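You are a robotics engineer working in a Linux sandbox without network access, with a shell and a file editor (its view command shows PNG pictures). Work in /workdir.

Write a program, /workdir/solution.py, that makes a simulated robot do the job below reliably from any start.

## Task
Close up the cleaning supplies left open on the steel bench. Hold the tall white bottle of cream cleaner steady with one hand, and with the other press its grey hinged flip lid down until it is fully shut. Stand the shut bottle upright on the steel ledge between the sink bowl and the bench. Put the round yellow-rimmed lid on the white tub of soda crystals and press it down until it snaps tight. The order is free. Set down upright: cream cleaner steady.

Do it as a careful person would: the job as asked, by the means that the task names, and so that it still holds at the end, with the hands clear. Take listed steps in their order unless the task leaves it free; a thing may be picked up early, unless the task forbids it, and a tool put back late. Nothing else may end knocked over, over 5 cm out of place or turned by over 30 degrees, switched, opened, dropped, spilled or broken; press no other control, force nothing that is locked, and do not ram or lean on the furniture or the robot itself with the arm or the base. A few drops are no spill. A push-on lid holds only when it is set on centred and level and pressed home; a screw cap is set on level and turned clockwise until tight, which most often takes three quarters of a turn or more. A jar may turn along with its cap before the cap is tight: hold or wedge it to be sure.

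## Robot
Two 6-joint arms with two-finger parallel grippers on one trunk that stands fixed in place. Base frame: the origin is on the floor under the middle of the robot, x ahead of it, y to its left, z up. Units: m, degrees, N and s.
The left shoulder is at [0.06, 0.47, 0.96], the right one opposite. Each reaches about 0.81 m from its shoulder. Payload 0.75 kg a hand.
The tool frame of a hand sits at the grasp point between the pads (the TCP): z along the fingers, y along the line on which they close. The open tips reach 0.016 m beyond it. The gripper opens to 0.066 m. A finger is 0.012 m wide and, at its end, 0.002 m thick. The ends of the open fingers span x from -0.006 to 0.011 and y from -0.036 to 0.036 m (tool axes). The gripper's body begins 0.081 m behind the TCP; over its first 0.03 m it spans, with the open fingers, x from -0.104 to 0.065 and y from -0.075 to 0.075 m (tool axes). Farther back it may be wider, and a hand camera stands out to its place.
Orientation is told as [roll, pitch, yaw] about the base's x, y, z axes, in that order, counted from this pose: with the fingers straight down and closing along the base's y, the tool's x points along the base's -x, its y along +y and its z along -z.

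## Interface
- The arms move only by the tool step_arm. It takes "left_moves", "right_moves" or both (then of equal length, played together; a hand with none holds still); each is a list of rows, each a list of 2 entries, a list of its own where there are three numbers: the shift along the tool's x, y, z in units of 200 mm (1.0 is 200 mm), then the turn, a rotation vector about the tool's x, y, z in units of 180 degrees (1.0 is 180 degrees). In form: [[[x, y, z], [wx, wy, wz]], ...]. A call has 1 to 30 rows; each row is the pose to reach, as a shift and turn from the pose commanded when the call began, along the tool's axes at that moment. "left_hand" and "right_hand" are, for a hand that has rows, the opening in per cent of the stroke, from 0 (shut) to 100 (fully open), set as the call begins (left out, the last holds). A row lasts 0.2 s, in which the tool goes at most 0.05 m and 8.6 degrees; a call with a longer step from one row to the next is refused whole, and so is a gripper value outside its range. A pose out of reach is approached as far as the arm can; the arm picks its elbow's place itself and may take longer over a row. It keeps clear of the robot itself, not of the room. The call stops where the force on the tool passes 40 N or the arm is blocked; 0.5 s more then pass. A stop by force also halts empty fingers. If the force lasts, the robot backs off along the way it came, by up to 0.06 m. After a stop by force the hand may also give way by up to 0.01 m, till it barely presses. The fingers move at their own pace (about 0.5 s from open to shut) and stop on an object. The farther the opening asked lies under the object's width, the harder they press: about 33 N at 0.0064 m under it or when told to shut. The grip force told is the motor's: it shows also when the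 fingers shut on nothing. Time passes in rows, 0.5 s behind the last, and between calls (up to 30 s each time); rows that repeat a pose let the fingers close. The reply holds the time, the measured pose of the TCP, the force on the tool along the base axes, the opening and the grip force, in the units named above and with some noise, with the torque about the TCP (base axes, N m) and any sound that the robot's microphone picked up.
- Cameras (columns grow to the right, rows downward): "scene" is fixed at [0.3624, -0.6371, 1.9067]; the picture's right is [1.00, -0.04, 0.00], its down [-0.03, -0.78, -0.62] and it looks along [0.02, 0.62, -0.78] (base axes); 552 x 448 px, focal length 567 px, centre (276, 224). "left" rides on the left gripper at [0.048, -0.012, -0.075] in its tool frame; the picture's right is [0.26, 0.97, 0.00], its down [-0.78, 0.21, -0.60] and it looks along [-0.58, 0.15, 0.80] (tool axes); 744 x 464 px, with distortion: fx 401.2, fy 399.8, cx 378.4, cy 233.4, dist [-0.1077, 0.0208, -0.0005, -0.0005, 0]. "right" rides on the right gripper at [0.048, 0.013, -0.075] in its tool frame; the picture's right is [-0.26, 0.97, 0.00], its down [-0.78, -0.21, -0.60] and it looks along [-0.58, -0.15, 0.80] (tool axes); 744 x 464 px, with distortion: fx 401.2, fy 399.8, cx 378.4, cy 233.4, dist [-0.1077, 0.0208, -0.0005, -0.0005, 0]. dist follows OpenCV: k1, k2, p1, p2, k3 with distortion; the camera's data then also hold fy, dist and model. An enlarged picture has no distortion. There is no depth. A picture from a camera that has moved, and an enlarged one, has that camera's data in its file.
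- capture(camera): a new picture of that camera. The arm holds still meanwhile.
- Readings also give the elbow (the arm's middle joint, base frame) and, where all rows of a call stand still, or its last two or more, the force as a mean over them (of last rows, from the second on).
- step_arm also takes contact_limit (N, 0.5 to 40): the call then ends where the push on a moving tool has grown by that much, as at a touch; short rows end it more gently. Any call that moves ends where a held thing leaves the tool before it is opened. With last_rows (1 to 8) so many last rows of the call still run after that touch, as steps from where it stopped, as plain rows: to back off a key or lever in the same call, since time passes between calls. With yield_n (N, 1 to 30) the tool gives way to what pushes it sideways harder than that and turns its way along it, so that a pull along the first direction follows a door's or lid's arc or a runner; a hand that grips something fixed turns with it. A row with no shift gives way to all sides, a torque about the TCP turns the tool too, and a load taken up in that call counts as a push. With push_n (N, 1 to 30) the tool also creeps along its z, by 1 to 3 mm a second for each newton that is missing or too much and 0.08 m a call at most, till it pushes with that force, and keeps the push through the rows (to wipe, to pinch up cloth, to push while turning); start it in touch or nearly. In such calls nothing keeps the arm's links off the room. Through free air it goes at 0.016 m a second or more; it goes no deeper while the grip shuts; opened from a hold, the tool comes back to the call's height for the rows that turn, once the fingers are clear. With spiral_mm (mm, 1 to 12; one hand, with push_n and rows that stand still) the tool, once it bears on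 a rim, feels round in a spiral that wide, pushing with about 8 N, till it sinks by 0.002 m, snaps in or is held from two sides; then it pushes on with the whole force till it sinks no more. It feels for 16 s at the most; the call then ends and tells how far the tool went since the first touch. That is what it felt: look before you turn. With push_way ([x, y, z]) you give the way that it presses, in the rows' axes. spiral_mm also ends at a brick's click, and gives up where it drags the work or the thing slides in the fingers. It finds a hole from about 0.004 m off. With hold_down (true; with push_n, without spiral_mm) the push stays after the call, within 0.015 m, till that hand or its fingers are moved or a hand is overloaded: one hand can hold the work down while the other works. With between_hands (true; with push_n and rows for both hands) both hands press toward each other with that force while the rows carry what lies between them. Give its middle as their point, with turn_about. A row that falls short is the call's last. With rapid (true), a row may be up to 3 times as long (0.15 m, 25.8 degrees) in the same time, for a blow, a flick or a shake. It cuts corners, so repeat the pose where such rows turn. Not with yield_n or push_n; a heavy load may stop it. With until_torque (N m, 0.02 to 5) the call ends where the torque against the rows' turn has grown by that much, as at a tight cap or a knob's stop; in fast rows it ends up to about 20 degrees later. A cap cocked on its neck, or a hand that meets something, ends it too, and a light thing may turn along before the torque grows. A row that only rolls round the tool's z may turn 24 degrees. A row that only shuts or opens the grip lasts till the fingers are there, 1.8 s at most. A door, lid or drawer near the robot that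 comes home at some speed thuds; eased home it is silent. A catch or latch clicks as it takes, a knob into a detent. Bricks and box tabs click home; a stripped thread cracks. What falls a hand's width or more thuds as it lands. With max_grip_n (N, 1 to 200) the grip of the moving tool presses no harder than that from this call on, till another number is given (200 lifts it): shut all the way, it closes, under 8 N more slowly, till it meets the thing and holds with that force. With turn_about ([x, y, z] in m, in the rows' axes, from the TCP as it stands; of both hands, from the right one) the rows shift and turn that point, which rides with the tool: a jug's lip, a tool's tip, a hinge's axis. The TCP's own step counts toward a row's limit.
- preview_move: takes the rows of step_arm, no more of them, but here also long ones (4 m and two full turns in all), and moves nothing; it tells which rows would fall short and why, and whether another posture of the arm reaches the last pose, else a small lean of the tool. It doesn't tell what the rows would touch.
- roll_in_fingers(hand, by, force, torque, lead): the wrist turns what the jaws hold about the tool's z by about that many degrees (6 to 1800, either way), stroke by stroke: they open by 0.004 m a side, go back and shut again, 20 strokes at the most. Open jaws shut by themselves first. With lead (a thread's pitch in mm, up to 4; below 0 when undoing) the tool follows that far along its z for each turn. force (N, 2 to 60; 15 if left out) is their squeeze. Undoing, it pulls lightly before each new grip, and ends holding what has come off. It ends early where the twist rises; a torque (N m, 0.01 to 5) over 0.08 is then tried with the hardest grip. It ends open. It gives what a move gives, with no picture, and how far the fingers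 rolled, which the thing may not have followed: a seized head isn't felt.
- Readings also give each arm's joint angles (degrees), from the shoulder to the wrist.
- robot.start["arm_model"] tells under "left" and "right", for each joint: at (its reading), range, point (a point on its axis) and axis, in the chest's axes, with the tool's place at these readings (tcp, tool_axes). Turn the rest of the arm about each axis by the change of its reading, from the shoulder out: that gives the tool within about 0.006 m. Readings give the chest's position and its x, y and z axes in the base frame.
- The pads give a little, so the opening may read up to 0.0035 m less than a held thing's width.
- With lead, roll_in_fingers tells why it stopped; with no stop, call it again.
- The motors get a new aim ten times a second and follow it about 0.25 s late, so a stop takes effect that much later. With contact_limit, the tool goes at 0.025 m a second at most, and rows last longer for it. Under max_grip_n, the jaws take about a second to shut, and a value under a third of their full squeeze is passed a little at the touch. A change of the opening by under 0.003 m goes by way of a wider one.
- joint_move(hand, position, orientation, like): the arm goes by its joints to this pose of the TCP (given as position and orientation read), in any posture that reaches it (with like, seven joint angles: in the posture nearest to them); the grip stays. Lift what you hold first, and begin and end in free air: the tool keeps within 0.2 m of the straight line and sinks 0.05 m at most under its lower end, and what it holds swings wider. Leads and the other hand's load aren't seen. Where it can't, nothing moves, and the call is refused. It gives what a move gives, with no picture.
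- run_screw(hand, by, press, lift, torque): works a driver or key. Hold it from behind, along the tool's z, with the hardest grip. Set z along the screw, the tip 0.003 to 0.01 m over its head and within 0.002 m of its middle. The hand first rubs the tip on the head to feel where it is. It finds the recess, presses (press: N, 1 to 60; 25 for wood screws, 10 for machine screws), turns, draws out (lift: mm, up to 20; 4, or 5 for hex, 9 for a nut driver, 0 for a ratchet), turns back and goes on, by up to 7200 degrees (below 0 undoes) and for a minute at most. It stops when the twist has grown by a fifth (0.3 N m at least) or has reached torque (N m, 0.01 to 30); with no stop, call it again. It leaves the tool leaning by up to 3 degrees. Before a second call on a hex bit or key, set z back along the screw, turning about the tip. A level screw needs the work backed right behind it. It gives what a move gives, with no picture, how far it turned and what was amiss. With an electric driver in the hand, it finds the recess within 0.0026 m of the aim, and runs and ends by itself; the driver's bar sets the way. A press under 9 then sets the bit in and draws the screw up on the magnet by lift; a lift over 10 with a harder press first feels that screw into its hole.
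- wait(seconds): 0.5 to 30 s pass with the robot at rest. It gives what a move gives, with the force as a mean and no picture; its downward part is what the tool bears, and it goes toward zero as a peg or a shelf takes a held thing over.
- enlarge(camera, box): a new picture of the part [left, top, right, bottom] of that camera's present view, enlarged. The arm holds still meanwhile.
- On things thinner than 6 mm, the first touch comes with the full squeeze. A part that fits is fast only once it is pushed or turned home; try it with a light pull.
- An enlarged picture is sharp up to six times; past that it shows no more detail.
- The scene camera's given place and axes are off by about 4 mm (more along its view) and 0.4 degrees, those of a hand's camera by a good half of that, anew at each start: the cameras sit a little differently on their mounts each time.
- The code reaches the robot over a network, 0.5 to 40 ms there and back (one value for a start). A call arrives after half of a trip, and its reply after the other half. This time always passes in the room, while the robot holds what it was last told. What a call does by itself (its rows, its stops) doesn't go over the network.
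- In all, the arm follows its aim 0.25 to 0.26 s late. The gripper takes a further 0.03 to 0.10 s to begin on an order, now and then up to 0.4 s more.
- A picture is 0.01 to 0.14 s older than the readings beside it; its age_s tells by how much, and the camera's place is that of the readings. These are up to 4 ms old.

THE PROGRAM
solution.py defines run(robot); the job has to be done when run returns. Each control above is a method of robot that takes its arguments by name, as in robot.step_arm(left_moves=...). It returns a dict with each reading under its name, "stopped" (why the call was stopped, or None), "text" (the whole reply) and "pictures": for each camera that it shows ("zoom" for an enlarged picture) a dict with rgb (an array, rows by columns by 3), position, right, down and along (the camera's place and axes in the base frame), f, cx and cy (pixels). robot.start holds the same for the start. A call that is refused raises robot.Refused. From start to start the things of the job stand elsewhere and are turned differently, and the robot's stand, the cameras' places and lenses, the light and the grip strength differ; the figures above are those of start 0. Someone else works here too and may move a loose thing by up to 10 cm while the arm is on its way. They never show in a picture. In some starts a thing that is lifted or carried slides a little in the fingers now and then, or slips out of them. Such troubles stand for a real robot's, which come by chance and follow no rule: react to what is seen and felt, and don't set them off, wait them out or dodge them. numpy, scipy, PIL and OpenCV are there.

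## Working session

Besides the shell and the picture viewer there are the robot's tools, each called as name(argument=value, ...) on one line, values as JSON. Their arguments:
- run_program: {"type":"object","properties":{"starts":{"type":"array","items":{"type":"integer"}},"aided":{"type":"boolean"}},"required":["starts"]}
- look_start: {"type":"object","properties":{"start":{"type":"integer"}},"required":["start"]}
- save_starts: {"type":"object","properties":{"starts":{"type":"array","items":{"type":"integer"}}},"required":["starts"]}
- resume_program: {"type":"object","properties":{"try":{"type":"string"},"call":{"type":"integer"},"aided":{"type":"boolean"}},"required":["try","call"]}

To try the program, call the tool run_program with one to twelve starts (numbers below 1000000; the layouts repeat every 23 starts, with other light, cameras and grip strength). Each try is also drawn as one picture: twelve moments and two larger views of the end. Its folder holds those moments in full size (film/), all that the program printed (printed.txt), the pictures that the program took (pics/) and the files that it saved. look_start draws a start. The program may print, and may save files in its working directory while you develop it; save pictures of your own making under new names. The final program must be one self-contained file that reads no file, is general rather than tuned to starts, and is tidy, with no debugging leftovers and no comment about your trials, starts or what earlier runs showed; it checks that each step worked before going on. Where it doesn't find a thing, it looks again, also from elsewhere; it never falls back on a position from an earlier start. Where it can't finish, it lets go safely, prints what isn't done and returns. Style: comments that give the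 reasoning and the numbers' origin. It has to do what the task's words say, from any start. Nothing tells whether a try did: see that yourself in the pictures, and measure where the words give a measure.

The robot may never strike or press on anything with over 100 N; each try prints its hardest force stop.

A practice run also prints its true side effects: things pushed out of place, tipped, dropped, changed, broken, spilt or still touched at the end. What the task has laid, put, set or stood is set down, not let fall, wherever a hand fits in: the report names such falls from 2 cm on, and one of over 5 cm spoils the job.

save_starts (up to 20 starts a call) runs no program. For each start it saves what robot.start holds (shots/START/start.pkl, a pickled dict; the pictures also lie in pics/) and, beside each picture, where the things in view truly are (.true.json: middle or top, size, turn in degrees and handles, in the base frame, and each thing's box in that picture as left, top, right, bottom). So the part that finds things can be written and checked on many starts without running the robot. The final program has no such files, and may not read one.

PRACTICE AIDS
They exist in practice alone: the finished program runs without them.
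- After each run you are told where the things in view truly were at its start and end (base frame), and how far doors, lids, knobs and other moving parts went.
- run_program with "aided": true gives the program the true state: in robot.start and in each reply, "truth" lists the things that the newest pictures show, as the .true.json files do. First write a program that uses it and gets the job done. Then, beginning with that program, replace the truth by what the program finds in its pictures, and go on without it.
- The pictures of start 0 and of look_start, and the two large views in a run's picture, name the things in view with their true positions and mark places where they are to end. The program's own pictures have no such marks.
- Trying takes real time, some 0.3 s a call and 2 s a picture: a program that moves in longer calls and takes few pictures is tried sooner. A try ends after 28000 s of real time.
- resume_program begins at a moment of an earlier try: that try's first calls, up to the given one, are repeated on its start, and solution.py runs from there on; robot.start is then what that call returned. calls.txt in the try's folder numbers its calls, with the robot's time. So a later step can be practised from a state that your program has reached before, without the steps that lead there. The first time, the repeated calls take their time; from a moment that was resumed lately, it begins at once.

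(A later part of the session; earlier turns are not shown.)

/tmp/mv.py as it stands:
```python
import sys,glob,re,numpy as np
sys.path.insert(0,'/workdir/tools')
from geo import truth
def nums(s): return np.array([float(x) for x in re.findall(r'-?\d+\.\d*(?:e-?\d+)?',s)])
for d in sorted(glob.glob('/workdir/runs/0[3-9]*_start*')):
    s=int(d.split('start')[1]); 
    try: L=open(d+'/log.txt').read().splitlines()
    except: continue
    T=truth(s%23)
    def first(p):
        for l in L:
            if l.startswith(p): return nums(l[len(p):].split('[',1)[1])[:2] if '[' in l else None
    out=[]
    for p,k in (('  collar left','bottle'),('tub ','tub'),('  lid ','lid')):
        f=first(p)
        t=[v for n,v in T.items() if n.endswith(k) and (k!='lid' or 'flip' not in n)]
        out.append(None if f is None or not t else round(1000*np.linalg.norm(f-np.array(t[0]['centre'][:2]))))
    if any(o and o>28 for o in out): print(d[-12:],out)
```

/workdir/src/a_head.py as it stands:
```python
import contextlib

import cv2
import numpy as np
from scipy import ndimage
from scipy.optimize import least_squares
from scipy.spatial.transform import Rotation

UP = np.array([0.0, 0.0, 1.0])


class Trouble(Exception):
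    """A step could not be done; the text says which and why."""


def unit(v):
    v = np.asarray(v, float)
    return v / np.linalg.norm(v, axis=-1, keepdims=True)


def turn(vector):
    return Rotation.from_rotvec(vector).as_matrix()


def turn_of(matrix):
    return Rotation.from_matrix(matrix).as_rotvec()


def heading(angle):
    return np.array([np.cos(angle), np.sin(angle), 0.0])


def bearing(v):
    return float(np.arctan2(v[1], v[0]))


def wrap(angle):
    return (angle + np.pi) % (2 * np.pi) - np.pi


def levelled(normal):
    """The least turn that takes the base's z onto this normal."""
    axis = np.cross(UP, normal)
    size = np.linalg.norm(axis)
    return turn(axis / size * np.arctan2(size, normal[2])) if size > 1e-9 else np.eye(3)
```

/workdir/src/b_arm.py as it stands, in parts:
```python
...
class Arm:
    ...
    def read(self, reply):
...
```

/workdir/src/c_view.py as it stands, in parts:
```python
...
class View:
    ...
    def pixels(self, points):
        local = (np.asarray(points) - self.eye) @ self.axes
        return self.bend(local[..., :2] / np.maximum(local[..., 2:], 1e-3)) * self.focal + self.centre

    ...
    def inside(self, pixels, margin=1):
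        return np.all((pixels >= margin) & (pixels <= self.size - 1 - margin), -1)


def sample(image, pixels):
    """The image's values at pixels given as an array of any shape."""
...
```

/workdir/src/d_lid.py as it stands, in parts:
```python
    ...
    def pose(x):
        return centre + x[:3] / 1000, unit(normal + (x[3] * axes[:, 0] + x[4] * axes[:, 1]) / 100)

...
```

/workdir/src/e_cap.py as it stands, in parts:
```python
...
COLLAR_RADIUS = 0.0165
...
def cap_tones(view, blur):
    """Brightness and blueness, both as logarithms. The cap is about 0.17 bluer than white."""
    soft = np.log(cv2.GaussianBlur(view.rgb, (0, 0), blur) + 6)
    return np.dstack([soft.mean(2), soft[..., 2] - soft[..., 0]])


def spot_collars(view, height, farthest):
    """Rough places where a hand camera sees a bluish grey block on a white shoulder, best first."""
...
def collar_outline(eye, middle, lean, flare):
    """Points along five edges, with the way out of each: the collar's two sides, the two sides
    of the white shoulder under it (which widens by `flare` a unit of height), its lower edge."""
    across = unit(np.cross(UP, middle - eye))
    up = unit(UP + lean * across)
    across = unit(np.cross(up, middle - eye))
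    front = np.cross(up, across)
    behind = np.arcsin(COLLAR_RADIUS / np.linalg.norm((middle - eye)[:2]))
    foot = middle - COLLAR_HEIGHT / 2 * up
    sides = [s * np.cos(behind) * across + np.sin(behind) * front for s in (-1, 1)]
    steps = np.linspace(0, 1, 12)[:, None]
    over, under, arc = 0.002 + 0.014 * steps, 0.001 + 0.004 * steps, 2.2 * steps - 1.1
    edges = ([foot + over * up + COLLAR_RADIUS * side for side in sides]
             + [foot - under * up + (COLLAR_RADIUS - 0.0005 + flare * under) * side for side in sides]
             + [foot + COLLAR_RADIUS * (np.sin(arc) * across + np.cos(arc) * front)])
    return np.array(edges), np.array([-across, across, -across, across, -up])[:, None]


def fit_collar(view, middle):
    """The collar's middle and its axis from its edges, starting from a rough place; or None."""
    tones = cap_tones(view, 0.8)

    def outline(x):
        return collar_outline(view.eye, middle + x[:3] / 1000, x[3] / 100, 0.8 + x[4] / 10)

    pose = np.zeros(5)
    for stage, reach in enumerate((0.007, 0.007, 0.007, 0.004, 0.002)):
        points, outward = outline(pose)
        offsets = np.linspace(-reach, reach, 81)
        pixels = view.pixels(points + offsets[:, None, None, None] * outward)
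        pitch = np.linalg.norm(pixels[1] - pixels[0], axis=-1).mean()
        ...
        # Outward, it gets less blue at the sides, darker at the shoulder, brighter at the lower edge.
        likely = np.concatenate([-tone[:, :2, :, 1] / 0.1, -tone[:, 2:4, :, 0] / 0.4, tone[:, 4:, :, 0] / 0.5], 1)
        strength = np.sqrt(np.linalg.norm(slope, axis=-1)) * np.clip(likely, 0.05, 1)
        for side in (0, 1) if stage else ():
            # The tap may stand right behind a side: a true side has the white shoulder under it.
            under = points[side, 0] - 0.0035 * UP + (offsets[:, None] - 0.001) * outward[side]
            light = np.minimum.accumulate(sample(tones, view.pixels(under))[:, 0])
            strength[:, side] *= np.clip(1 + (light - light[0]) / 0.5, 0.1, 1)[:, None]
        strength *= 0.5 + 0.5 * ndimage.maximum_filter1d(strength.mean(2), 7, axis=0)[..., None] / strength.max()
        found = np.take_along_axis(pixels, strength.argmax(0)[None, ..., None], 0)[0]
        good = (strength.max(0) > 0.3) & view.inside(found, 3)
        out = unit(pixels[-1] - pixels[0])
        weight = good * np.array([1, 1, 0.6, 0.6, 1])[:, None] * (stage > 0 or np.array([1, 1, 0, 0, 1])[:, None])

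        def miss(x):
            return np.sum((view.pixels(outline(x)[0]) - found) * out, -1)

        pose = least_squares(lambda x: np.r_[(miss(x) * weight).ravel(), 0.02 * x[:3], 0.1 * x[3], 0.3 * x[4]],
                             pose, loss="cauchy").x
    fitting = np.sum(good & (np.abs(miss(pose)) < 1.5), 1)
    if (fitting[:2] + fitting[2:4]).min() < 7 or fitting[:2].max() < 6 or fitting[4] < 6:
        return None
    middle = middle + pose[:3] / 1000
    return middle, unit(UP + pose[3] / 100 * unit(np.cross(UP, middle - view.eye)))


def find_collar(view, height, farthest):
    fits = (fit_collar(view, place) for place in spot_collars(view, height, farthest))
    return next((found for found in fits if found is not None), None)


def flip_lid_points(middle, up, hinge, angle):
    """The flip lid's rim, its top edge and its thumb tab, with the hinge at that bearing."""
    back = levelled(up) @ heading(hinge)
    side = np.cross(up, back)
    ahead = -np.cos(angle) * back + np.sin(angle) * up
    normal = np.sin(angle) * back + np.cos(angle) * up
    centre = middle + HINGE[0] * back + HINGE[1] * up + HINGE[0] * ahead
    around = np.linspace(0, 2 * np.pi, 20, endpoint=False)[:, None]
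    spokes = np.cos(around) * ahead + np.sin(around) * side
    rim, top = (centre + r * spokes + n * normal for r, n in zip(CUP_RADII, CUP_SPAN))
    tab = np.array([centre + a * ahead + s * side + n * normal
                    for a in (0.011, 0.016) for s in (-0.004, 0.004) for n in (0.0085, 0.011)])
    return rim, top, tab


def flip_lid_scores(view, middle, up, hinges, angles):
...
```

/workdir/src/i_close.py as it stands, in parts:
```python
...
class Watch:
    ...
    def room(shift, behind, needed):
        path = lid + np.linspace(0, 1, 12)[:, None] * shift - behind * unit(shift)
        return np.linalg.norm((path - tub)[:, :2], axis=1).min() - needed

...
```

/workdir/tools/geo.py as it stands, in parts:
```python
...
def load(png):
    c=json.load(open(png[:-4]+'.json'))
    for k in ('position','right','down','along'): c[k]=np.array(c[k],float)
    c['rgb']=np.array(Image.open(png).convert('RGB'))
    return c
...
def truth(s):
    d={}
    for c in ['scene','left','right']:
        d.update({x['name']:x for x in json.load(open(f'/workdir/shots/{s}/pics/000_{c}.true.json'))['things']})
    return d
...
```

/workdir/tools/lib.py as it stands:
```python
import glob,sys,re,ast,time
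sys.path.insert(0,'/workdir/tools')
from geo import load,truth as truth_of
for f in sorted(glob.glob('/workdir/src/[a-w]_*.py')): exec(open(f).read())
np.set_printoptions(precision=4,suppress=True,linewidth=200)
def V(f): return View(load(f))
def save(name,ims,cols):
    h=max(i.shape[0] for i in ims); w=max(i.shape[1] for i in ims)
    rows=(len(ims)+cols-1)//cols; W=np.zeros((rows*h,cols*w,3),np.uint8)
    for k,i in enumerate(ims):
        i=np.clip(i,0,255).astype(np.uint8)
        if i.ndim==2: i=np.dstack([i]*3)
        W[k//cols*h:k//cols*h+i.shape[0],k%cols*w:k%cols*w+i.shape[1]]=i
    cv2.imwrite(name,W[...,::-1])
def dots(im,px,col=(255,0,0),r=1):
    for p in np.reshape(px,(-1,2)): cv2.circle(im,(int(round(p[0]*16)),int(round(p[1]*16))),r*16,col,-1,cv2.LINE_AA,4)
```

```bash
cd /workdir && sed -i 's/    if any(o and o>28 for o in out): print(d\[-12:\],out)/    print(d.split("\/")[-1],out,end="; ")/' /tmp/mv.py && python /tmp/mv.py; python -c "
import sys;sys.path.insert(0,'tools')
from geo import truth
print(truth(5))"
```

```text
030_start12 [14, 15, 2]; 030_start13 [2, 3, 2]; 030_start19 [5, 6, 2]; 030_start22 [4, 10, 10]; 030_start3 [4, 6, 9]; 030_start7 [4, 4, 9]; 030_start8 [3, 6, 9]; 030_start9 [5, 16, 13]; 031_start9 [None, None, None]; 033_start9 [None, None, None]; 034_start9 [None, None, None]; 035_start9 [None, None, None]; 036_start9 [None, None, None]; 037_start9 [None, None, None]; 038_start10 [3, 4, 4]; 038_start22 [5, 10, 11]; 038_start4 [4, 14, 6]; 038_start7 [4, 4, 9]; 038_start8 [2, 7, 9]; 038_start9 [3, 16, 13]; 039_start11 [7, 13, 7]; 039_start14 [1, 17, 10]; 039_start15 [2, 6, 3]; 039_start16 [1, 9, 0]; 039_start17 [9, 9, 9]; 039_start18 [4, 10, 5]; 039_start20 [3, 9, 5]; 039_start21 [4, 4, 7]; 040_start40 [11, 8, 10]; 040_start41 [5, 2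, 5]; 040_start42 [6, 6, 1]; 040_start43 [3, 9, 6]; 040_start44 [3, 8, 9]; 040_start45 [4, 8, 9]; 040_start46 [1, 5, 3]; 040_start47 [2, 9, 4]; 040_start48 [2, 3, 9]; 040_start49 [2, 2, 9]; 040_start50 [3, 13, 7]; 040_start51 [3, 1, 3]; {'cream cleaner bottle': {'name': 'cream cleaner bottle', 'centre': [0.396, 0.068, 1.036], 'size': [0.083, 0.057, 0.296], 'yaw': -71.0, 'tilt': 0, 'foot_top_z': [0.888, 1.184]}, 'cream cleaner flip lid': {'name': 'cream cleaner flip lid', 'centre': [0.403, 0.078, 1.193], 'handles': [[0.398, 0.072, 1.205]], 'moves': 'turns', 'axis': [-0.84, 0.54, 0.0], 'pivot': [0.404, 0.081, 1.175], 'now': 50.0, 'shut_open': [0.0, 165.0]}, 'sink ledge': {'name': 'sink ledge', 'top': [0.69, 0.295, 0.88], 'size': [0.14, 0.54], 'yaw': -90.0}, 'soda crystals tub': {'name': 'soda crystals tub', 'centre': [0.413, -0.092, 0.942], 'size': [0.11, 0.11, 0.107], 'yaw': -5.0, 'tilt': 0, 'foot_top_z': [0.888, 0.995]}, 'lid': {'name': 'lid', 'centre': [0.47, -0.23, 0.893], 'size': [0.118, 0.118, 0.01], 'yaw': -90.0, 'tilt': 0, 'foot_top_z': [0.888, 0.897], 'box': [648, 90, 758, 136]}, 'teaspoon': {'name': 'teaspoon', 'centre': [0.63, -0.535, 0.895], 'size': [0.14, 0.029, 0.014], 'yaw': -88.0, 'tilt': 0, 'foot_top_z': [0.888, 0.902], 'handles': [[0.629, -0.516, 0.895]], 'box': [356, 304, 465, 333]}}
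```

```bash
cd /workdir && for s in 40 44 47; do echo == $s; grep -m1 -B9 TROUBLE runs/040_start$s/log.txt | cut -c1-150; done; cat > /tmp/t1.py <<'E'
exec(open('/workdir/tools/lib.py').read())
def log(*a): pass
import json
cases=[('040_start40/pics/018_right',None),('040_start44/pics/021_right',None),('040_start47/pics/014_right',None),('040_start47/pics/016_right',None),('040_start51/pics/088_left',[0.6764,0.2759,1.1488]),('040_start51/pics/099_left',[0.6764,0.2761,1.1491])]
for c,e in cases:
    print(c, json.load(open('/workdir/runs/'+c+'.json')).keys())
    break
E
python /tmp/t1.py
```

```text
== 40
edges [0.348] [0.305]
ledge [0.703 0.196 0.88 ]
  spot 1.65 [ 0.4636 -0.1081  1.1391]
search -52 [ 0.432  -0.0649  1.15  ]
  spot 1.62 [ 0.4695 -0.0977  1.1439]
  collar left [ 0.437  -0.0596  1.1554] in tool [-36.4  10.7 161. ]
  spot 1.44 [ 0.4566 -0.0403  1.1566]
  collar right [ 0.4348 -0.0661  1.1648] in tool [-39.3  -2.7 152.6]
  collar right [ 0.4288 -0.0635  1.1648] in tool [ 2.7  7.3 60.6]
TROUBLE flip lid: the right camera does not see the bottle's cap
== 44
ledge [0.651 0.192 0.88 ]
  spot 1.32 [ 0.3977 -0.0801  1.1323]
search -52 [ 0.3518 -0.001   1.1562]
  spot 1.54 [ 0.376  -0.0366  1.1491]
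  collar left [0.3518 0.0009 1.159 ] in tool [-35.7  -0.2 160.6]
  spot 1.67 [0.3701 0.049  1.1678]
  collar right [0.341  0.002  1.1754] in tool [-50.   10.8 148.7]
  collar right [0.3435 0.007  1.1715] in tool [ 1.5  0.5 67.8]
  collar right [0.3398 0.0066 1.1721] in tool [ 2.6 -8.5 65.6]
TROUBLE flip lid: the right camera does not see the bottle's cap
== 47
edges [0.24] [0.5767]
ledge [0.595  0.2392 0.88  ]
  spot 1.68 [0.3799 0.0012 1.1519]
search -52 [0.3586 0.0328 1.1621]
  spot 1.67 [0.3739 0.012  1.1581]
  collar left [0.3578 0.0312 1.1641] in tool [-40.5  -0.7 160.4]
  spot 1.15 [0.3743 0.055  1.1536]
  collar right [0.3467 0.0066 1.1662] in tool [-30.7  -2.5 134. ]
  collar right [0.3607 0.0329 1.161 ] in tool [-8.7  1.5 88.9]
TROUBLE flip lid: the bottle has been moved
040_start40/pics/018_right dict_keys(['position', 'right', 'down', 'along', 'f', 'cx', 'cy', 'fy', 'dist', 'model', 'age_s'])
```

```bash
cd /workdir && cat > /tmp/t1.py <<'E'
exec(open('/workdir/tools/lib.py').read())
def log(*a): pass
cases=[('040_start40/pics/018_right',[0.4288,-0.0635,1.1648]),('040_start44/pics/021_right',[0.3435,0.007,1.1715]),('040_start47/pics/014_right',[0.3607,0.0329,1.166]),('040_start47/pics/016_right',[0.3467,0.0066,1.1662]),('040_start51/pics/088_left',[0.6764,0.2759,1.1488]),('040_start51/pics/099_left',[0.6764,0.2761,1.1491])]
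ims=[]
for c,e in cases:
    v=V('/workdir/runs/'+c+'.png'); e=np.array(e)
    im=np.clip(v.rgb*1.3,0,255).astype(np.uint8).copy()
    dots(im,v.pixels(collar_outline(v.eye,e,0,0.8)[0]),(255,255,0))
    f=fit_collar(v,e); print(c,'from expected',f and f[0])
    if f: dots(im,v.pixels(collar_outline(v.eye,f[0],0,0.8)[0]),(255,0,0))
    for p in spot_collars(v,e[2],0.45):
        g=fit_collar(v,p); print('   spot',p,g and g[0])
        if g: dots(im,v.pixels(collar_outline(v.eye,g[0],0,0.8)[0]),(0,255,0))
    px=v.pixels(e).astype(int); x0=int(np.clip(px[0]-150,0,444)); y0=int(np.clip(px[1]-110,0,244))
    ims.append(cv2.resize(im[y0:y0+220,x0:x0+300],None,fx=2,fy=2,interpolation=cv2.INTER_CUBIC))
save('/workdir/view/a.png',ims,3)
E
python /tmp/t1.py
```

```text
040_start40/pics/018_right from expected [ 0.4228 -0.0625  1.1638]
040_start44/pics/021_right from expected None
040_start47/pics/014_right from expected [0.3625 0.0317 1.1849]
   spot [0.3729 0.0513 1.1521] [0.3453 0.0029 1.1648]
   spot [0.3995 0.0913 1.1444] [0.3467 0.0055 1.1641]
   spot [0.4298 0.1383 1.1318] None
   spot [0.4618 0.1959 1.1175] None
040_start47/pics/016_right from expected [0.3594 0.0294 1.1594]
   spot [0.3654 0.0416 1.1528] [0.3594 0.0293 1.1594]
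   spot [0.3889 0.0855 1.142 ] None
040_start51/pics/088_left from expected [0.683  0.2673 1.1522]
   spot [0.7002 0.2623 1.1518] [0.6831 0.2673 1.1522]
   spot [0.729  0.2542 1.1482] [0.683  0.2673 1.1522]
   spot [0.8472 0.2125 1.1396] None
   spot [0.7624 0.2429 1.1461] None
040_start51/pics/099_left from expected [0.6823 0.2676 1.1517]
   spot [0.7134 0.2596 1.148 ] [0.6822 0.2676 1.1517]
   spot [0.6865 0.2657 1.1519] [0.6822 0.2676 1.1517]
   spot [0.7613 0.2422 1.1459] None
   spot [0.8002 0.2281 1.1429] None
```

View /workdir/view/a.png

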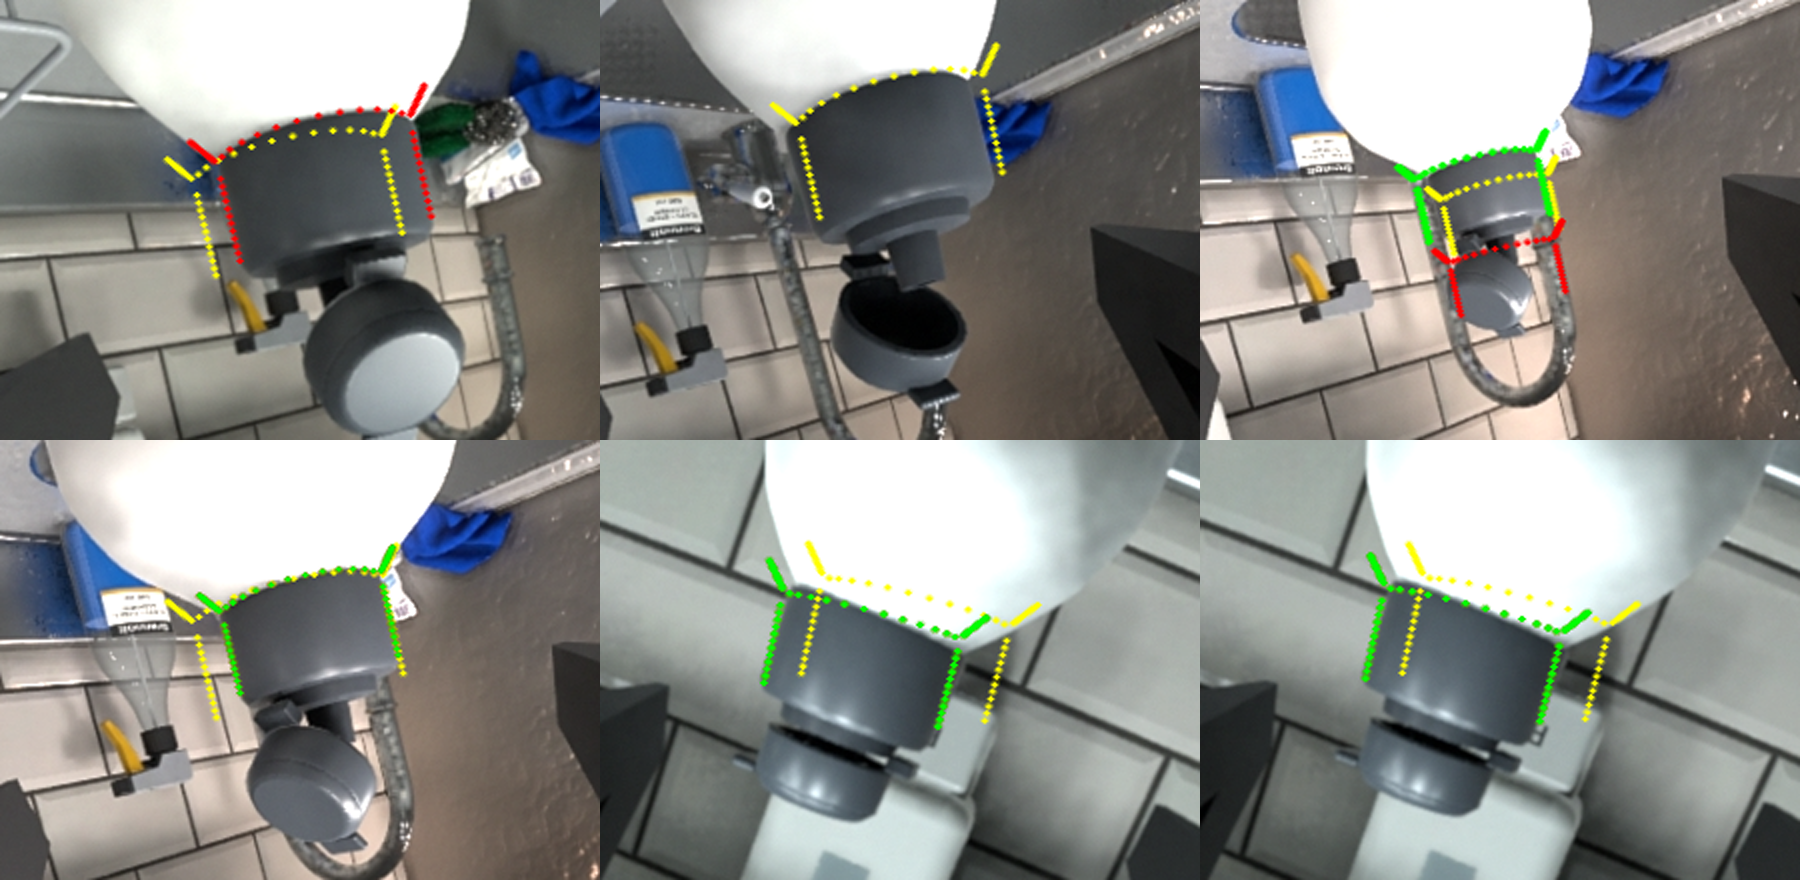

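```bash
cd /workdir; head -40 runs/040_start47/calls.txt | cut -c1-150; cat > /tmp/ds.py <<'E'
exec(open('/workdir/tools/lib.py').read())
import os,pickle
out=[]
for d in sorted(glob.glob('/workdir/runs/0[2-4]*_start*')):
    r=int(d.split('/')[-1][:3]); s=int(d.split('start')[1])
    if r not in (29,30,38,39,40): continue
    T=truth_of(s%23); b=np.array(T['cream cleaner bottle']['centre']); b[2]=1.163
    led=np.array(T['sink ledge']['top']); led[2]=1.155
    for f in sorted(glob.glob(d+'/pics/*_left.png')+glob.glob(d+'/pics/*_right.png')):
        if '/000_' in f: continue
        v=V(f)
        out.append((f,b,led))
print(len(out))
pickle.dump(out,open('/tmp/ds.pkl','wb'))
E
python /tmp/ds.py
```

```text
1 1.0 s joint_move
2 1.9 s joint_move
3 3.6 s step_arm
4 3.6 s capture
5 7.8 s step_arm
6 7.8 s capture
7 8.6 s step_arm
8 8.6 s capture
9 11.6 s step_arm
10 11.6 s capture
11 16.9 s step_arm
12 16.9 s capture
13 19.7 s step_arm
14 19.7 s capture
15 20.6 s step_arm
16 21.6 s step_arm
17 26.1 s step_arm
18 27.0 s step_arm
19 28.2 s step_arm
20 29.9 s step_arm
21 30.8 s step_arm
22 30.8 s capture
23 32.9 s step_arm
24 32.9 s capture
25 38.3 s step_arm
26 38.3 s capture
27 41.6 s step_arm
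28 41.6 s capture
29 42.5 s step_arm
30 42.5 s capture
31 44.0 s step_arm
32 46.3 s step_arm
33 46.3 s capture
34 47.1 s step_arm
35 47.1 s capture
36 49.0 s step_arm
37 49.0 s capture
38 50.1 s step_arm
39 51.6 s step_arm
40 53.3 s step_armTraceback (most recent call last):
  File "/tmp/ds.py", line 8, in <module>
    led=np.array(T['sink ledge']['top']); led[2]=1.155
                 ~^^^^^^^^^^^^^^
KeyError: 'sink ledge'
```

```bash
cd /workdir && cat > /tmp/ds.py <<'E'
exec(open('/workdir/tools/lib.py').read())
import os,pickle
from multiprocessing import Pool
def log(*a): pass
def work(job):
    f,b,led=job
    v=V(f); res=[]
    for kind,t in (('bench',b),('ledge',led)):
        d=np.linalg.norm(t-v.eye); loc=(t-v.eye)@v.axes
        if d>0.30 or loc[2]<0.05 or not v.inside(v.pixels(t),10): continue
        ray=unit(t-v.eye); ac=unit(np.cross(UP,ray))
        gs=[t+a*ac+h*UP for a in(-0.012,-0.006,0,0.006,0.012) for h in (-0.008,0,0.008)]
        fits=[('g',g,fit_collar(v,g)) for g in gs]+[('s',g,fit_collar(v,g)) for g in spot_collars(v,t[2],0.45)]
        res.append((f,kind,t,fits))
    return res
jobs=[]
for d in sorted(glob.glob('/workdir/runs/0[2-4]*_start*')):
    r=int(d.split('/')[-1][:3]); s=int(d.split('start')[1])
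    if r not in (38,39,40): continue
    T=truth_of(s%23); b=np.array(T['cream cleaner bottle']['centre']); b[2]=1.163
    L=open(d+'/log.txt').read()
    led=np.array([float(x) for x in re.search(r'ledge \[(.*)\]',L)[1].split()]); led[2]=1.155; led[0]=min(led[0],0.06+np.sqrt(.68**2-(led[1]-.475)**2))
    for f in sorted(glob.glob(d+'/pics/*_left.png')+glob.glob(d+'/pics/*_right.png')):
        if '/000_' not in f: jobs.append((f,b,led))
t0=time.time()
with Pool(2) as p: out=sum(p.map(work,jobs),[])
print(len(jobs),len(out),time.time()-t0)
pickle.dump(out,open('/tmp/ds.pkl','wb'))
E
OMP_NUM_THREADS=1 python /tmp/ds.py
```

```text
Still running in the background as job /tmp/bash_jobs.1000/21937a9cf3a2 (pid 7060).<string>:96: RuntimeWarning: invalid value encountered in divide
<string>:96: RuntimeWarning: invalid value encountered in divide
<string>:62: RuntimeWarning: invalid value encountered in arcsin
<string>:62: RuntimeWarning: invalid value encountered in arcsin
```

```bash
cd /workdir && for d in runs/040_* runs/039_* runs/038_*; do echo "== $(basename $d): $(sed -n '/^laid/,$p' $d/log.txt | grep -E '^(  watch|shoved|press )' | sed -E 's/  watch: lid \(array\(\[([^]]*)\]\), array\(\[([^]]*)\]\).*/[\1|\2]/; s/^shoved.*/N/; s/^press.*snap.*/P!/; s/^press.*/p/' | tr -d ' ' | tr '\n' ' ')"; done | cut -c1-330
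```

```text
== 040_start40: [-28.9,1.6,5.3|-7.7,0.5] N [5.2,0.2,2.9|0.3,-0.] P! [4.9,0.4,1.7|0.3,-0.] 
== 040_start41: [-29.5,-2.1,-1.6|-9.6,2.8] N [-3.2,16.4,-4.5|-2.7,7.9] N [-11.6,28.3,2.7|-6.1,13.6] N [-26.1,20.2,2.8|-9.9,9.3] N [5.5,16.8,-1.2|-2.8,7.9] N watch:lidNone watch:lidNone watch:lidNone watch:lidNone 
== 040_start42: [-29.3,2.6,4.8|-7.9,0.6] N [3.8,0.2,2.8|0.1,-0.] P! [3.7,0.1,1.7|0.2,-0.1] 
== 040_start43: [-30.1,5.,4.8|-8.2,1.3] N [0.9,0.3,2.7|0.2,-0.1] p P! [1.,0.7,1.4|0.2,-0.1] 
== 040_start44: [-31.3,2.8,5.6|-7.8,1.1] N [-4.6,6.6,6.2|-4.2,3.3] N [2.9,1.2,3.2|0.3,0.3] P! [3.5,1.8,2.|0.3,0.3] 
== 040_start45: [-28.6,5.2,4.8|-8.2,1.4] N [-0.,2.5,2.4|0.,0.1] P! [0.2,2.9,1.4|0.,0.1] 
== 040_start46: [-27.6,4.6,5.3|-7.8,1.4] N [3.3,0.6,2.8|0.2,0.1] P! [3.,0.5,1.7|0.3,0.1] 
== 040_start47: [-29.4,1.8,5.|-7.8,0.4] N [1.7,0.4,5.3|-1.3,2.9] p P! [2.2,-0.4,1.5|0.2,-0.] 
== 040_start48: [-29.1,1.4,4.6|-7.7,0.3] N [-6.4,3.,5.4|-4.4,3.4] N [2.4,-3.3,2.3|0.2,-0.1] P! [3.,-2.,1.3|0.2,-0.1] 
== 040_start49: [-29.,6.,4.7|-7.9,1.7] N [1.4,0.5,2.6|0.1,0.] p P! [2.7,2.6,1.5|0.1,0.] 
== 040_start50: [-30.,1.7,5.5|-8.,0.2] N [-1.9,-1.3,6.2|-3.2,-1.7] p P! [0.2,-0.3,2.1|0.1,-0.1] 
== 040_start51: [-28.4,5.7,4.3|-7.9,1.6] N [5.2,-0.4,2.1|0.1,-0.1] p P! [1.8,-2.1,0.9|0.1,-0.1] 
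== 039_start11: [-29.5,3.6,5.8|-7.7,0.8] N [-4.4,0.9,6.3|-5.,2.1] N [0.1,-0.7,3.3|0.3,-0.1] p P! [2.,1.3,2.5|0.3,-0.2] 
== 039_start14: watch:lidNone watch:lidNone [-60.1,74.7,-2.|-7.2,1.9] [-59.9,74.7,-1.9|-7.2,2.] 
== 039_start15: [-30.6,5.2,5.|-8.,1.3] N [-3.7,-0.2,6.|-5.1,1.9] N [1.7,-1.9,2.5|0.2,-0.1] P! [1.6,-1.6,1.5|0.2,-0.1] 
== 039_start16: [-27.9,5.5,5.4|-7.6,1.4] N [1.,-0.1,3.5|0.3,-0.1] P! [2.,1.2,2.4|0.3,-0.1] 
== 039_start17: [-42.2,-17.4,2.7|-8.1,0.6] N [1.2,-1.2,3.6|-2.9,-3.1] p P! [4.5,1.7,-0.2|0.1,-0.] 
== 039_start18: [-29.4,4.4,4.|-8.1,1.2] N [0.5,-1.4,2.4|0.1,-0.] P! [0.8,-1.1,1.|0.1,0.] 
== 039_start20: [-29.2,5.,3.9|-8.1,1.6] N [2.1,-0.7,2.2|0.1,0.] p P! [-0.,-1.6,0.9|0.1,0.] 
== 039_start21: [-30.3,4.7,4.8|-7.8,1.2] N [0.3,-1.3,2.7|0.1,-0.1] P! [0.8,-1.4,1.3|0.1,-0.1] 
== 038_start10: [-28.5,2.5,4.9|-7.8,0.8] N p p p [-1.2,0.7,5.7|-3.3,-1.4] N p p P! [0.7,1.7,1.2|0.1,0.1] 
== 038_start22: [-28.4,5.8,5.6|-8.1,1.2] N p p p [-4.3,4.7,5.8|-4.4,1.8] N P! [3.,2.,2.1|0.2,0.4] 
== 038_start4: [-30.,-0.1,5.9|-7.9,-0.3] N p p p [-7.9,3.7,6.9|-5.2,2.5] N p P! [1.9,0.5,2.5|0.2,-0.2] 
== 038_start7: [-29.2,1.2,5.|-7.9,0.5] N p P! [0.8,1.2,1.4|0.2,0.] 
== 038_start8: [-30.,3.3,5.9|-7.7,0.4] N p p p [-6.1,19.1,6.3|-1.9,6.6] N p P! [0.,-0.5,2.3|0.2,-0.2] 
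== 038_start9: [-29.7,1.1,2.7|-8.1,0.7] N p p p [-10.3,-13.3,3.9|-4.9,-4.7] N P! [1.4,-2.4,-0.3|-0.1,0.] 
```

```bash
cd /workdir && cat /tmp/bash_jobs.1000/21937a9cf3a2/stdout; cat > /tmp/ev.py <<'E'
exec(open('/workdir/tools/lib.py').read())
import pickle
def collar_match(view, tones, middle, up):
    lean = up @ unit(np.cross(UP, middle - view.eye))
    points, outward = collar_outline(view.eye, middle, lean, 0.8)
    gap = 0.0004 + 2.0 * np.linalg.norm(middle - view.eye) / view.focal[0]
    inner, outer = (sample(tones, view.pixels(points + s * gap * outward)) for s in (-1, 1))
    grey, white = np.median(inner[4], axis=0), np.median(outer[4], axis=0)
    step = outer - inner
    sides = np.clip(np.hypot(step[:2, :, 0] / 0.3, step[:2, :, 1] / 0.1), 0, 1) * (np.abs(inner[:2, :, 1] - grey[1]) < 0.09)
    shoulders = np.clip(-step[2:4, :, 0] / 0.3, 0, 1) * (inner[2:4, :, 0] > grey[0] + 0.3)
    lower = np.clip(step[4, :, 0] / 0.6, 0, 1)
    return np.r_[sides.mean(1), shoulders.mean(1), lower.mean()]
D=pickle.load(open('/tmp/ds.pkl','rb'))
R=[]
for f,kind,t,fits in D:
    v=V(f); tones=cap_tones(v,0.8)
    ok=[(k,g,r,collar_match(v,tones,*r)) for k,g,r in fits if r is not None and np.isfinite(r[0]).all()]
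    R.append((f,kind,t,v.eye,ok,len(fits)))
pickle.dump(R,open('/tmp/ev.pkl','wb'))
E
python /tmp/ev.py; cat > /tmp/ev2.py <<'E'
import pickle,numpy as np
np.set_printoptions(precision=2,suppress=True,linewidth=200)
R=pickle.load(open('/tmp/ev.pkl','rb'))
for f,kind,t,eye,ok,n in R:
    if not ok: continue
    b=max(ok,key=lambda o:o[3].sum())
    e=np.linalg.norm(b[2][0]-eye)-np.linalg.norm(t-eye)
    agree=sum(np.linalg.norm(o[2][0]-b[2][0])<0.004 for o in ok)
    others=[o[3].sum() for o in ok if np.linalg.norm(o[2][0]-b[2][0])>0.008]
    if b[3].sum()<4.0 or (others and max(others)>b[3].sum()-0.4): print(f.split('runs/')[1].replace('/pics/',' ')[:-4],kind,'d',round(1000*np.linalg.norm(t-eye)),'err',round(e*1000),'agree',agree,len(ok),n,b[3],round(b[3].sum(),2),'other',round(max(others,default=0),2))
print(len(R),sum(not r[4] for r in R))
E
python /tmp/ev2.py
```

```text
604 316 709.2919163703918
038_start10 045_left bench d 151 err -2 agree 2 2 19 [1.   0.58 0.99 0.29 1.  ] 3.87 other 0
038_start10 050_left bench d 116 err -3 agree 2 2 19 [1.   0.67 0.69 0.4  1.  ] 3.75 other 0
038_start10 146_right bench d 283 err -30 agree 8 12 15 [0.1  1.   0.96 0.5  0.72] 3.27 other 2.27
038_start22 021_left bench d 107 err 3 agree 9 11 19 [0.67 1.   0.92 0.35 1.  ] 3.94 other 2.24
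038_start22 039_right bench d 221 err -61 agree 7 7 19 [0.65 0.96 0.18 0.74 1.  ] 3.54 other 0
038_start22 041_right bench d 222 err -62 agree 5 7 19 [0.5  0.96 0.24 0.84 1.  ] 3.54 other 2.25
038_start22 049_left bench d 128 err -18 agree 2 6 19 [0.83 1.   0.79 0.35 1.  ] 3.98 other 2.11
038_start4 016_right bench d 144 err 0 agree 6 10 19 [0.17 1.   0.76 0.87 1.  ] 3.79 other 2.33
038_start4 018_right bench d 145 err 0 agree 6 9 19 [0.33 1.   0.68 0.98 1.  ] 3.99 other 1.3
038_start7 021_left bench d 105 err -1 agree 9 9 19 [1.   1.   0.36 0.23 1.  ] 3.59 other 0
038_start7 049_left bench d 118 err -12 agree 2 2 19 [1.   1.   0.44 0.13 1.  ] 3.57 other 0
038_start8 051_left bench d 152 err -41 agree 2 5 19 [1.   1.   0.68 0.19 1.  ] 3.87 other 2.05
038_start9 021_left bench d 111 err 2 agree 7 9 19 [1.   1.   0.56 0.44 1.  ] 4.01 other 3.7
038_start9 049_left bench d 114 err -2 agree 2 4 19 [1.   0.92 0.71 0.29 1.  ] 3.91 other 1.92
038_start9 070_left ledge d 163 err 9 agree 7 10 19 [1.   0.5  0.79 0.64 1.  ] 3.93 other 1.77
039_start11 016_right bench d 145 err -13 agree 12 13 19 [0.08 1.   0.89 1.   0.99] 3.97 other 3.46
039_start11 018_right bench d 147 err -4 agree 11 11 19 [0.08 1.   0.54 0.28 1.  ] 2.91 other 0
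039_start14 009_left bench d 296 err 5 agree 10 12 16 [1.   1.   0.01 0.6  1.  ] 3.61 other 2.24
039_start15 021_left bench d 109 err 2 agree 8 8 19 [1.   1.   0.69 0.27 1.  ] 3.96 other 0
039_start15 044_left bench d 143 err 4 agree 2 7 19 [1.   1.   0.81 0.16 1.  ] 3.97 other 2.18
039_start15 049_left bench d 109 err 1 agree 2 2 19 [1.   1.   0.7  0.26 1.  ] 3.96 other 0
039_start16 016_right bench d 145 err -14 agree 8 11 19 [0.19 1.   0.83 0.84 0.89] 3.75 other 3.33
039_start16 021_right bench d 146 err -1 agree 9 10 19 [1.   1.   0.32 0.52 1.  ] 3.84 other 3.29
039_start16 029_left bench d 106 err 2 agree 10 10 19 [1.   1.   0.59 0.22 1.  ] 3.81 other 0
039_start18 019_left bench d 143 err -1 agree 7 7 19 [1.   0.75 0.85 0.06 1.  ] 3.67 other 0
039_start18 021_left bench d 108 err -2 agree 6 10 19 [1.  1.  0.8 0.2 1. ] 4.0 other 2.83
039_start18 038_right bench d 204 err -59 agree 1 2 19 [0.58 1.   0.32 0.81 1.  ] 3.72 other 3.15
039_start18 040_right bench d 205 err -59 agree 2 2 19 [0.75 1.   0.02 0.83 1.  ] 3.6 other 0
039_start18 046_left bench d 143 err 0 agree 1 9 19 [1.   0.83 1.   0.   1.  ] 3.83 other 2.02
039_start18 049_left bench d 119 err -12 agree 2 4 19 [1.   1.   0.15 0.01 1.  ] 3.16 other 1.98
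039_start21 031_left bench d 109 err 0 agree 8 9 19 [1.   1.   0.66 0.32 1.  ] 3.98 other 1.91
040_start41 019_left bench d 148 err -2 agree 11 11 19 [1.   0.17 1.   0.2  1.  ] 3.37 other 0
040_start41 021_left bench d 110 err -2 agree 5 11 19 [1.   0.08 0.84 0.21 1.  ] 3.13 other 2.47
040_start41 038_right bench d 217 err -73 agree 4 5 19 [0.33 1.   0.03 1.   1.  ] 3.36 other 0
040_start41 040_right bench d 216 err -69 agree 2 3 19 [0.25 1.   0.1  0.87 1.  ] 3.21 other 2.41
040_start41 043_right bench d 218 err -73 agree 6 6 19 [0.   1.   0.73 0.75 1.  ] 3.48 other 0
040_start41 046_left bench d 157 err -11 agree 3 7 19 [1.   0.17 0.9  0.3  1.  ] 3.37 other 2.0
040_start41 048_left bench d 151 err -6 agree 2 10 19 [1.   0.33 1.   0.29 1.  ] 3.63 other 2.08
040_start41 051_left bench d 126 err -17 agree 1 1 19 [1.   0.25 0.5  0.04 1.  ] 2.79 other 0
040_start41 070_left ledge d 162 err 4 agree 11 12 19 [1.   0.   0.81 0.93 1.  ] 3.75 other 2.61
040_start42 021_left bench d 109 err 1 agree 10 10 19 [1.   1.   0.57 0.2  1.  ] 3.77 other 0
040_start42 046_left bench d 173 err -25 agree 2 4 19 [1.   0.75 0.74 0.08 1.  ] 3.57 other 1.9
040_start43 021_right bench d 141 err -2 agree 4 8 19 [0.67 1.   0.02 1.   1.  ] 3.68 other 3.21
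040_start44 021_right bench d 149 err -7 agree 1 2 15 [0.86 0.01 0.75 1.   0.9 ] 3.53 other 2.86
040_start45 039_right bench d 205 err -62 agree 4 4 16 [1.   1.   0.08 0.45 1.  ] 3.52 other 0
040_start45 041_right bench d 207 err -65 agree 5 5 16 [1.   0.99 0.09 0.75 1.  ] 3.83 other 0
040_start47 014_right bench d 252 err -27 agree 3 16 19 [0.5  1.   0.66 0.04 1.  ] 3.21 other 2.38
040_start47 031_right bench d 253 err -2 agree 10 14 19 [1.   1.   0.64 0.08 1.  ] 3.72 other 2.66
040_start47 033_right bench d 143 err -3 agree 8 8 19 [1.   1.   0.29 0.57 1.  ] 3.86 other 0
040_start48 029_left bench d 110 err 1 agree 8 8 19 [1.   1.   0.28 0.5  1.  ] 3.78 other 0
040_start49 021_left bench d 106 err 5 agree 6 9 19 [1.   1.   0.92 0.02 1.  ] 3.94 other 1.76
040_start49 037_right bench d 296 err -56 agree 3 3 19 [1.   1.   0.34 0.14 1.  ] 3.48 other 0
040_start49 039_right bench d 201 err -55 agree 2 3 19 [1.   1.   0.09 0.77 1.  ] 3.87 other 1.92
040_start49 134_right bench d 300 err -45 agree 5 9 15 [0.   0.83 0.84 0.58 0.71] 2.97 other 1.06
040_start50 018_right bench d 146 err -7 agree 6 9 19 [1.   0.63 0.28 1.   1.  ] 3.91 other 2.59
040_start50 021_right bench d 144 err -3 agree 7 8 19 [1.   1.   0.19 0.5  1.  ] 3.69 other 3.27
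040_start51 050_left ledge d 162 err 9 agree 1 1 17 [1.   1.   0.   0.93 0.74] 3.67 other 0
040_start51 065_left ledge d 111 err 4 agree 4 5 19 [1.   0.92 0.49 0.28 1.  ] 3.68 other 2.13
316 5
```

```bash
cd /workdir && python - <<'E'
import re
p='src/e_cap.py'; s=open(p).read()
s=s.replace("behind = np.arcsin(COLLAR_RADIUS / np.linalg.norm((middle - eye)[:2]))","behind = np.arcsin(COLLAR_RADIUS / max(np.linalg.norm((middle - eye)[:2]), 0.03))")
s=s.replace('''def fit_collar(view, middle):
    """The collar's middle and its axis from its edges, starting from a rough place; or None."""
    tones = cap_tones(view, 0.8)

''','''def collar_match(view, tones, points, outward):
    """On how many of its five edges an outline parts grey from white, or either from the room."""
    clear = 0.0004 + 2 * np.linalg.norm(points[4, 6] - view.eye) / view.focal[0]
    inner, outer = (sample(tones, view.pixels(points + s * clear * outward)) for s in (-1, 1))
    grey, step = np.median(inner[4], axis=0), outer - inner
    sides = np.hypot(step[:2, :, 0] / 0.3, step[:2, :, 1] / 0.1) * (np.abs(inner[:2, :, 1] - grey[1]) < 0.09)
    shoulders = -step[2:4, :, 0] / 0.3 * (inner[2:4, :, 0] > grey[0] + 0.3)
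    return np.clip(np.concatenate([sides, shoulders, step[4:, :, 0] / 0.6]), 0, 1).mean(1).sum()


def fit_collar(view, tones, middle):
    """Fits the outline to the edges near a rough place: its match, the collar's middle and its axis."""
    def outline(x):
        return collar_outline(view.eye, middle + x[:3] / 1000, x[3] / 100, 0.8 + x[4] / 10)

''').replace('''    def outline(x):
        return collar_outline(view.eye, middle + x[:3] / 1000, x[3] / 100, 0.8 + x[4] / 10)

    def outline(x):
        return collar_outline(view.eye, middle + x[:3] / 1000, x[3] / 100, 0.8 + x[4] / 10)
''','''    def outline(x):
        return collar_outline(view.eye, middle + x[:3] / 1000, x[3] / 100, 0.8 + x[4] / 10)
''')
s=s.replace("[..., None] / strength.max()","[..., None] / (strength.max() + 1e-6)")
old=s[s.index("    fitting = np.sum(good & (np.abs(miss(pose)) < 1.5), 1)"):s.index("def flip_lid_points")]
new='''    fitting = np.sum(good & (np.abs(miss(pose)) < 1.5), 1)
    whole = (fitting[:2] + fitting[2:4]).min() >= 7 and fitting[:2].max() >= 6 and fitting[4] >= 6
    match = whole * collar_match(view, tones, *outline(pose))
    middle = middle + pose[:3] / 1000
    return match, middle, unit(UP + pose[3] / 100 * unit(np.cross(UP, middle - view.eye)))


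def find_collar(view, height, farthest, expected=None):
    """The collar's middle and its axis, or None. A fit may catch on what lies behind the cap, so
    it is begun from several places, till one matches nearly all round."""
    places = spot_collars(view, height, farthest)
    if expected is not None:
        across = unit(np.cross(UP, expected - view.eye))
        steps = ((0, 0), (-0.007, 0), (0.007, 0), (0, -0.008), (0, 0.008), (-0.013, 0), (0.013, 0))
        places = itertools.chain((expected + x * across + z * UP for x, z in steps), places)
    tones, best, found = cap_tones(view, 0.8), 2.9, None            # other things match on two edges or so
    for place in places:
        match, *collar = fit_collar(view, tones, place)
        if match > best:
            best, found = match, collar
        if match > 4.3:
            break
    log("  match", round(best, 2))  #dbg
    return found


'''
s=s.replace(old,new)
open(p,'w').write(s)
p='src/a_head.py'; s=open(p).read()
s=s.replace("import contextlib\n","import contextlib\nimport itertools\n")
open(p,'w').write(s)
E
cat > /tmp/ev3.py <<'E'
exec(open('/workdir/tools/lib.py').read())
import pickle
from multiprocessing import Pool
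M=[]
def log(*a):
    if a[0]=='  match': M.append(a[1])
R=pickle.load(open('/tmp/ev.pkl','rb'))
def work(k):
    f,kind,t,eye,ok,n=R[k]
    rng=np.random.default_rng(k)
    v=V(f)
    ref=max(ok,key=lambda o:o[3].sum()) if ok else None
    c=ref[2][0] if ref else t
    near=np.linalg.norm(c-eye)<0.19
    t0=time.time()
    r=find_collar(v,c[2],0.45,c+rng.normal(0,0.005,3) if near else None)
    return f,kind,np.linalg.norm(c-eye),ref and ref[3].sum(),M[-1],r and np.linalg.norm(r[0]-c),r and np.linalg.norm(r[0]-eye)-np.linalg.norm(t-eye),np.linalg.norm(c-eye)-np.linalg.norm(t-eye),time.time()-t0
with Pool(2) as p: O=p.map(work,range(len(R)))
for f,kind,d,q,m,e,e1,e0,dt in O:
    if (e is None and q and q>2.7) or (e is not None and (e>0.004 or m<3.5)): print(f.split('runs/')[1].replace('/pics/',' ')[:-4],kind,round(d*1000),q and round(q,2),m,e and round(e*1000),'depth err new/old',e1 and round(e1*1000),round(e0*1000))
print(np.mean([o[-1] for o in O]),np.max([o[-1] for o in O]),np.percentile([o[4] for o in O],[5,25,50]))
E
OMP_NUM_THREADS=1 python /tmp/ev3.py
```

```text
038_start10 146_right bench 253 3.27 2.9 None depth err new/old None -30
039_start11 016_right bench 133 3.97 4.17 11 depth err new/old -2 -13
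039_start18 049_left bench 107 3.16 3.12 0.0 depth err new/old -12 -12
040_start41 021_left bench 108 3.13 3.31 0 depth err new/old -2 -2
040_start41 051_left bench 109 2.79 2.9 None depth err new/old None -17
040_start44 021_right bench 142 3.53 3.48 0 depth err new/old -8 -7
040_start47 014_right bench 226 3.21 3.21 3 depth err new/old -29 -27
040_start49 134_right bench 255 2.97 2.9 None depth err new/old None -45
040_start51 018_right bench 144 4.26 4.84 6 depth err new/old -4 -10
0.9104636907577515 4.31985878944397 [3.6  4.32 4.6 ]
```

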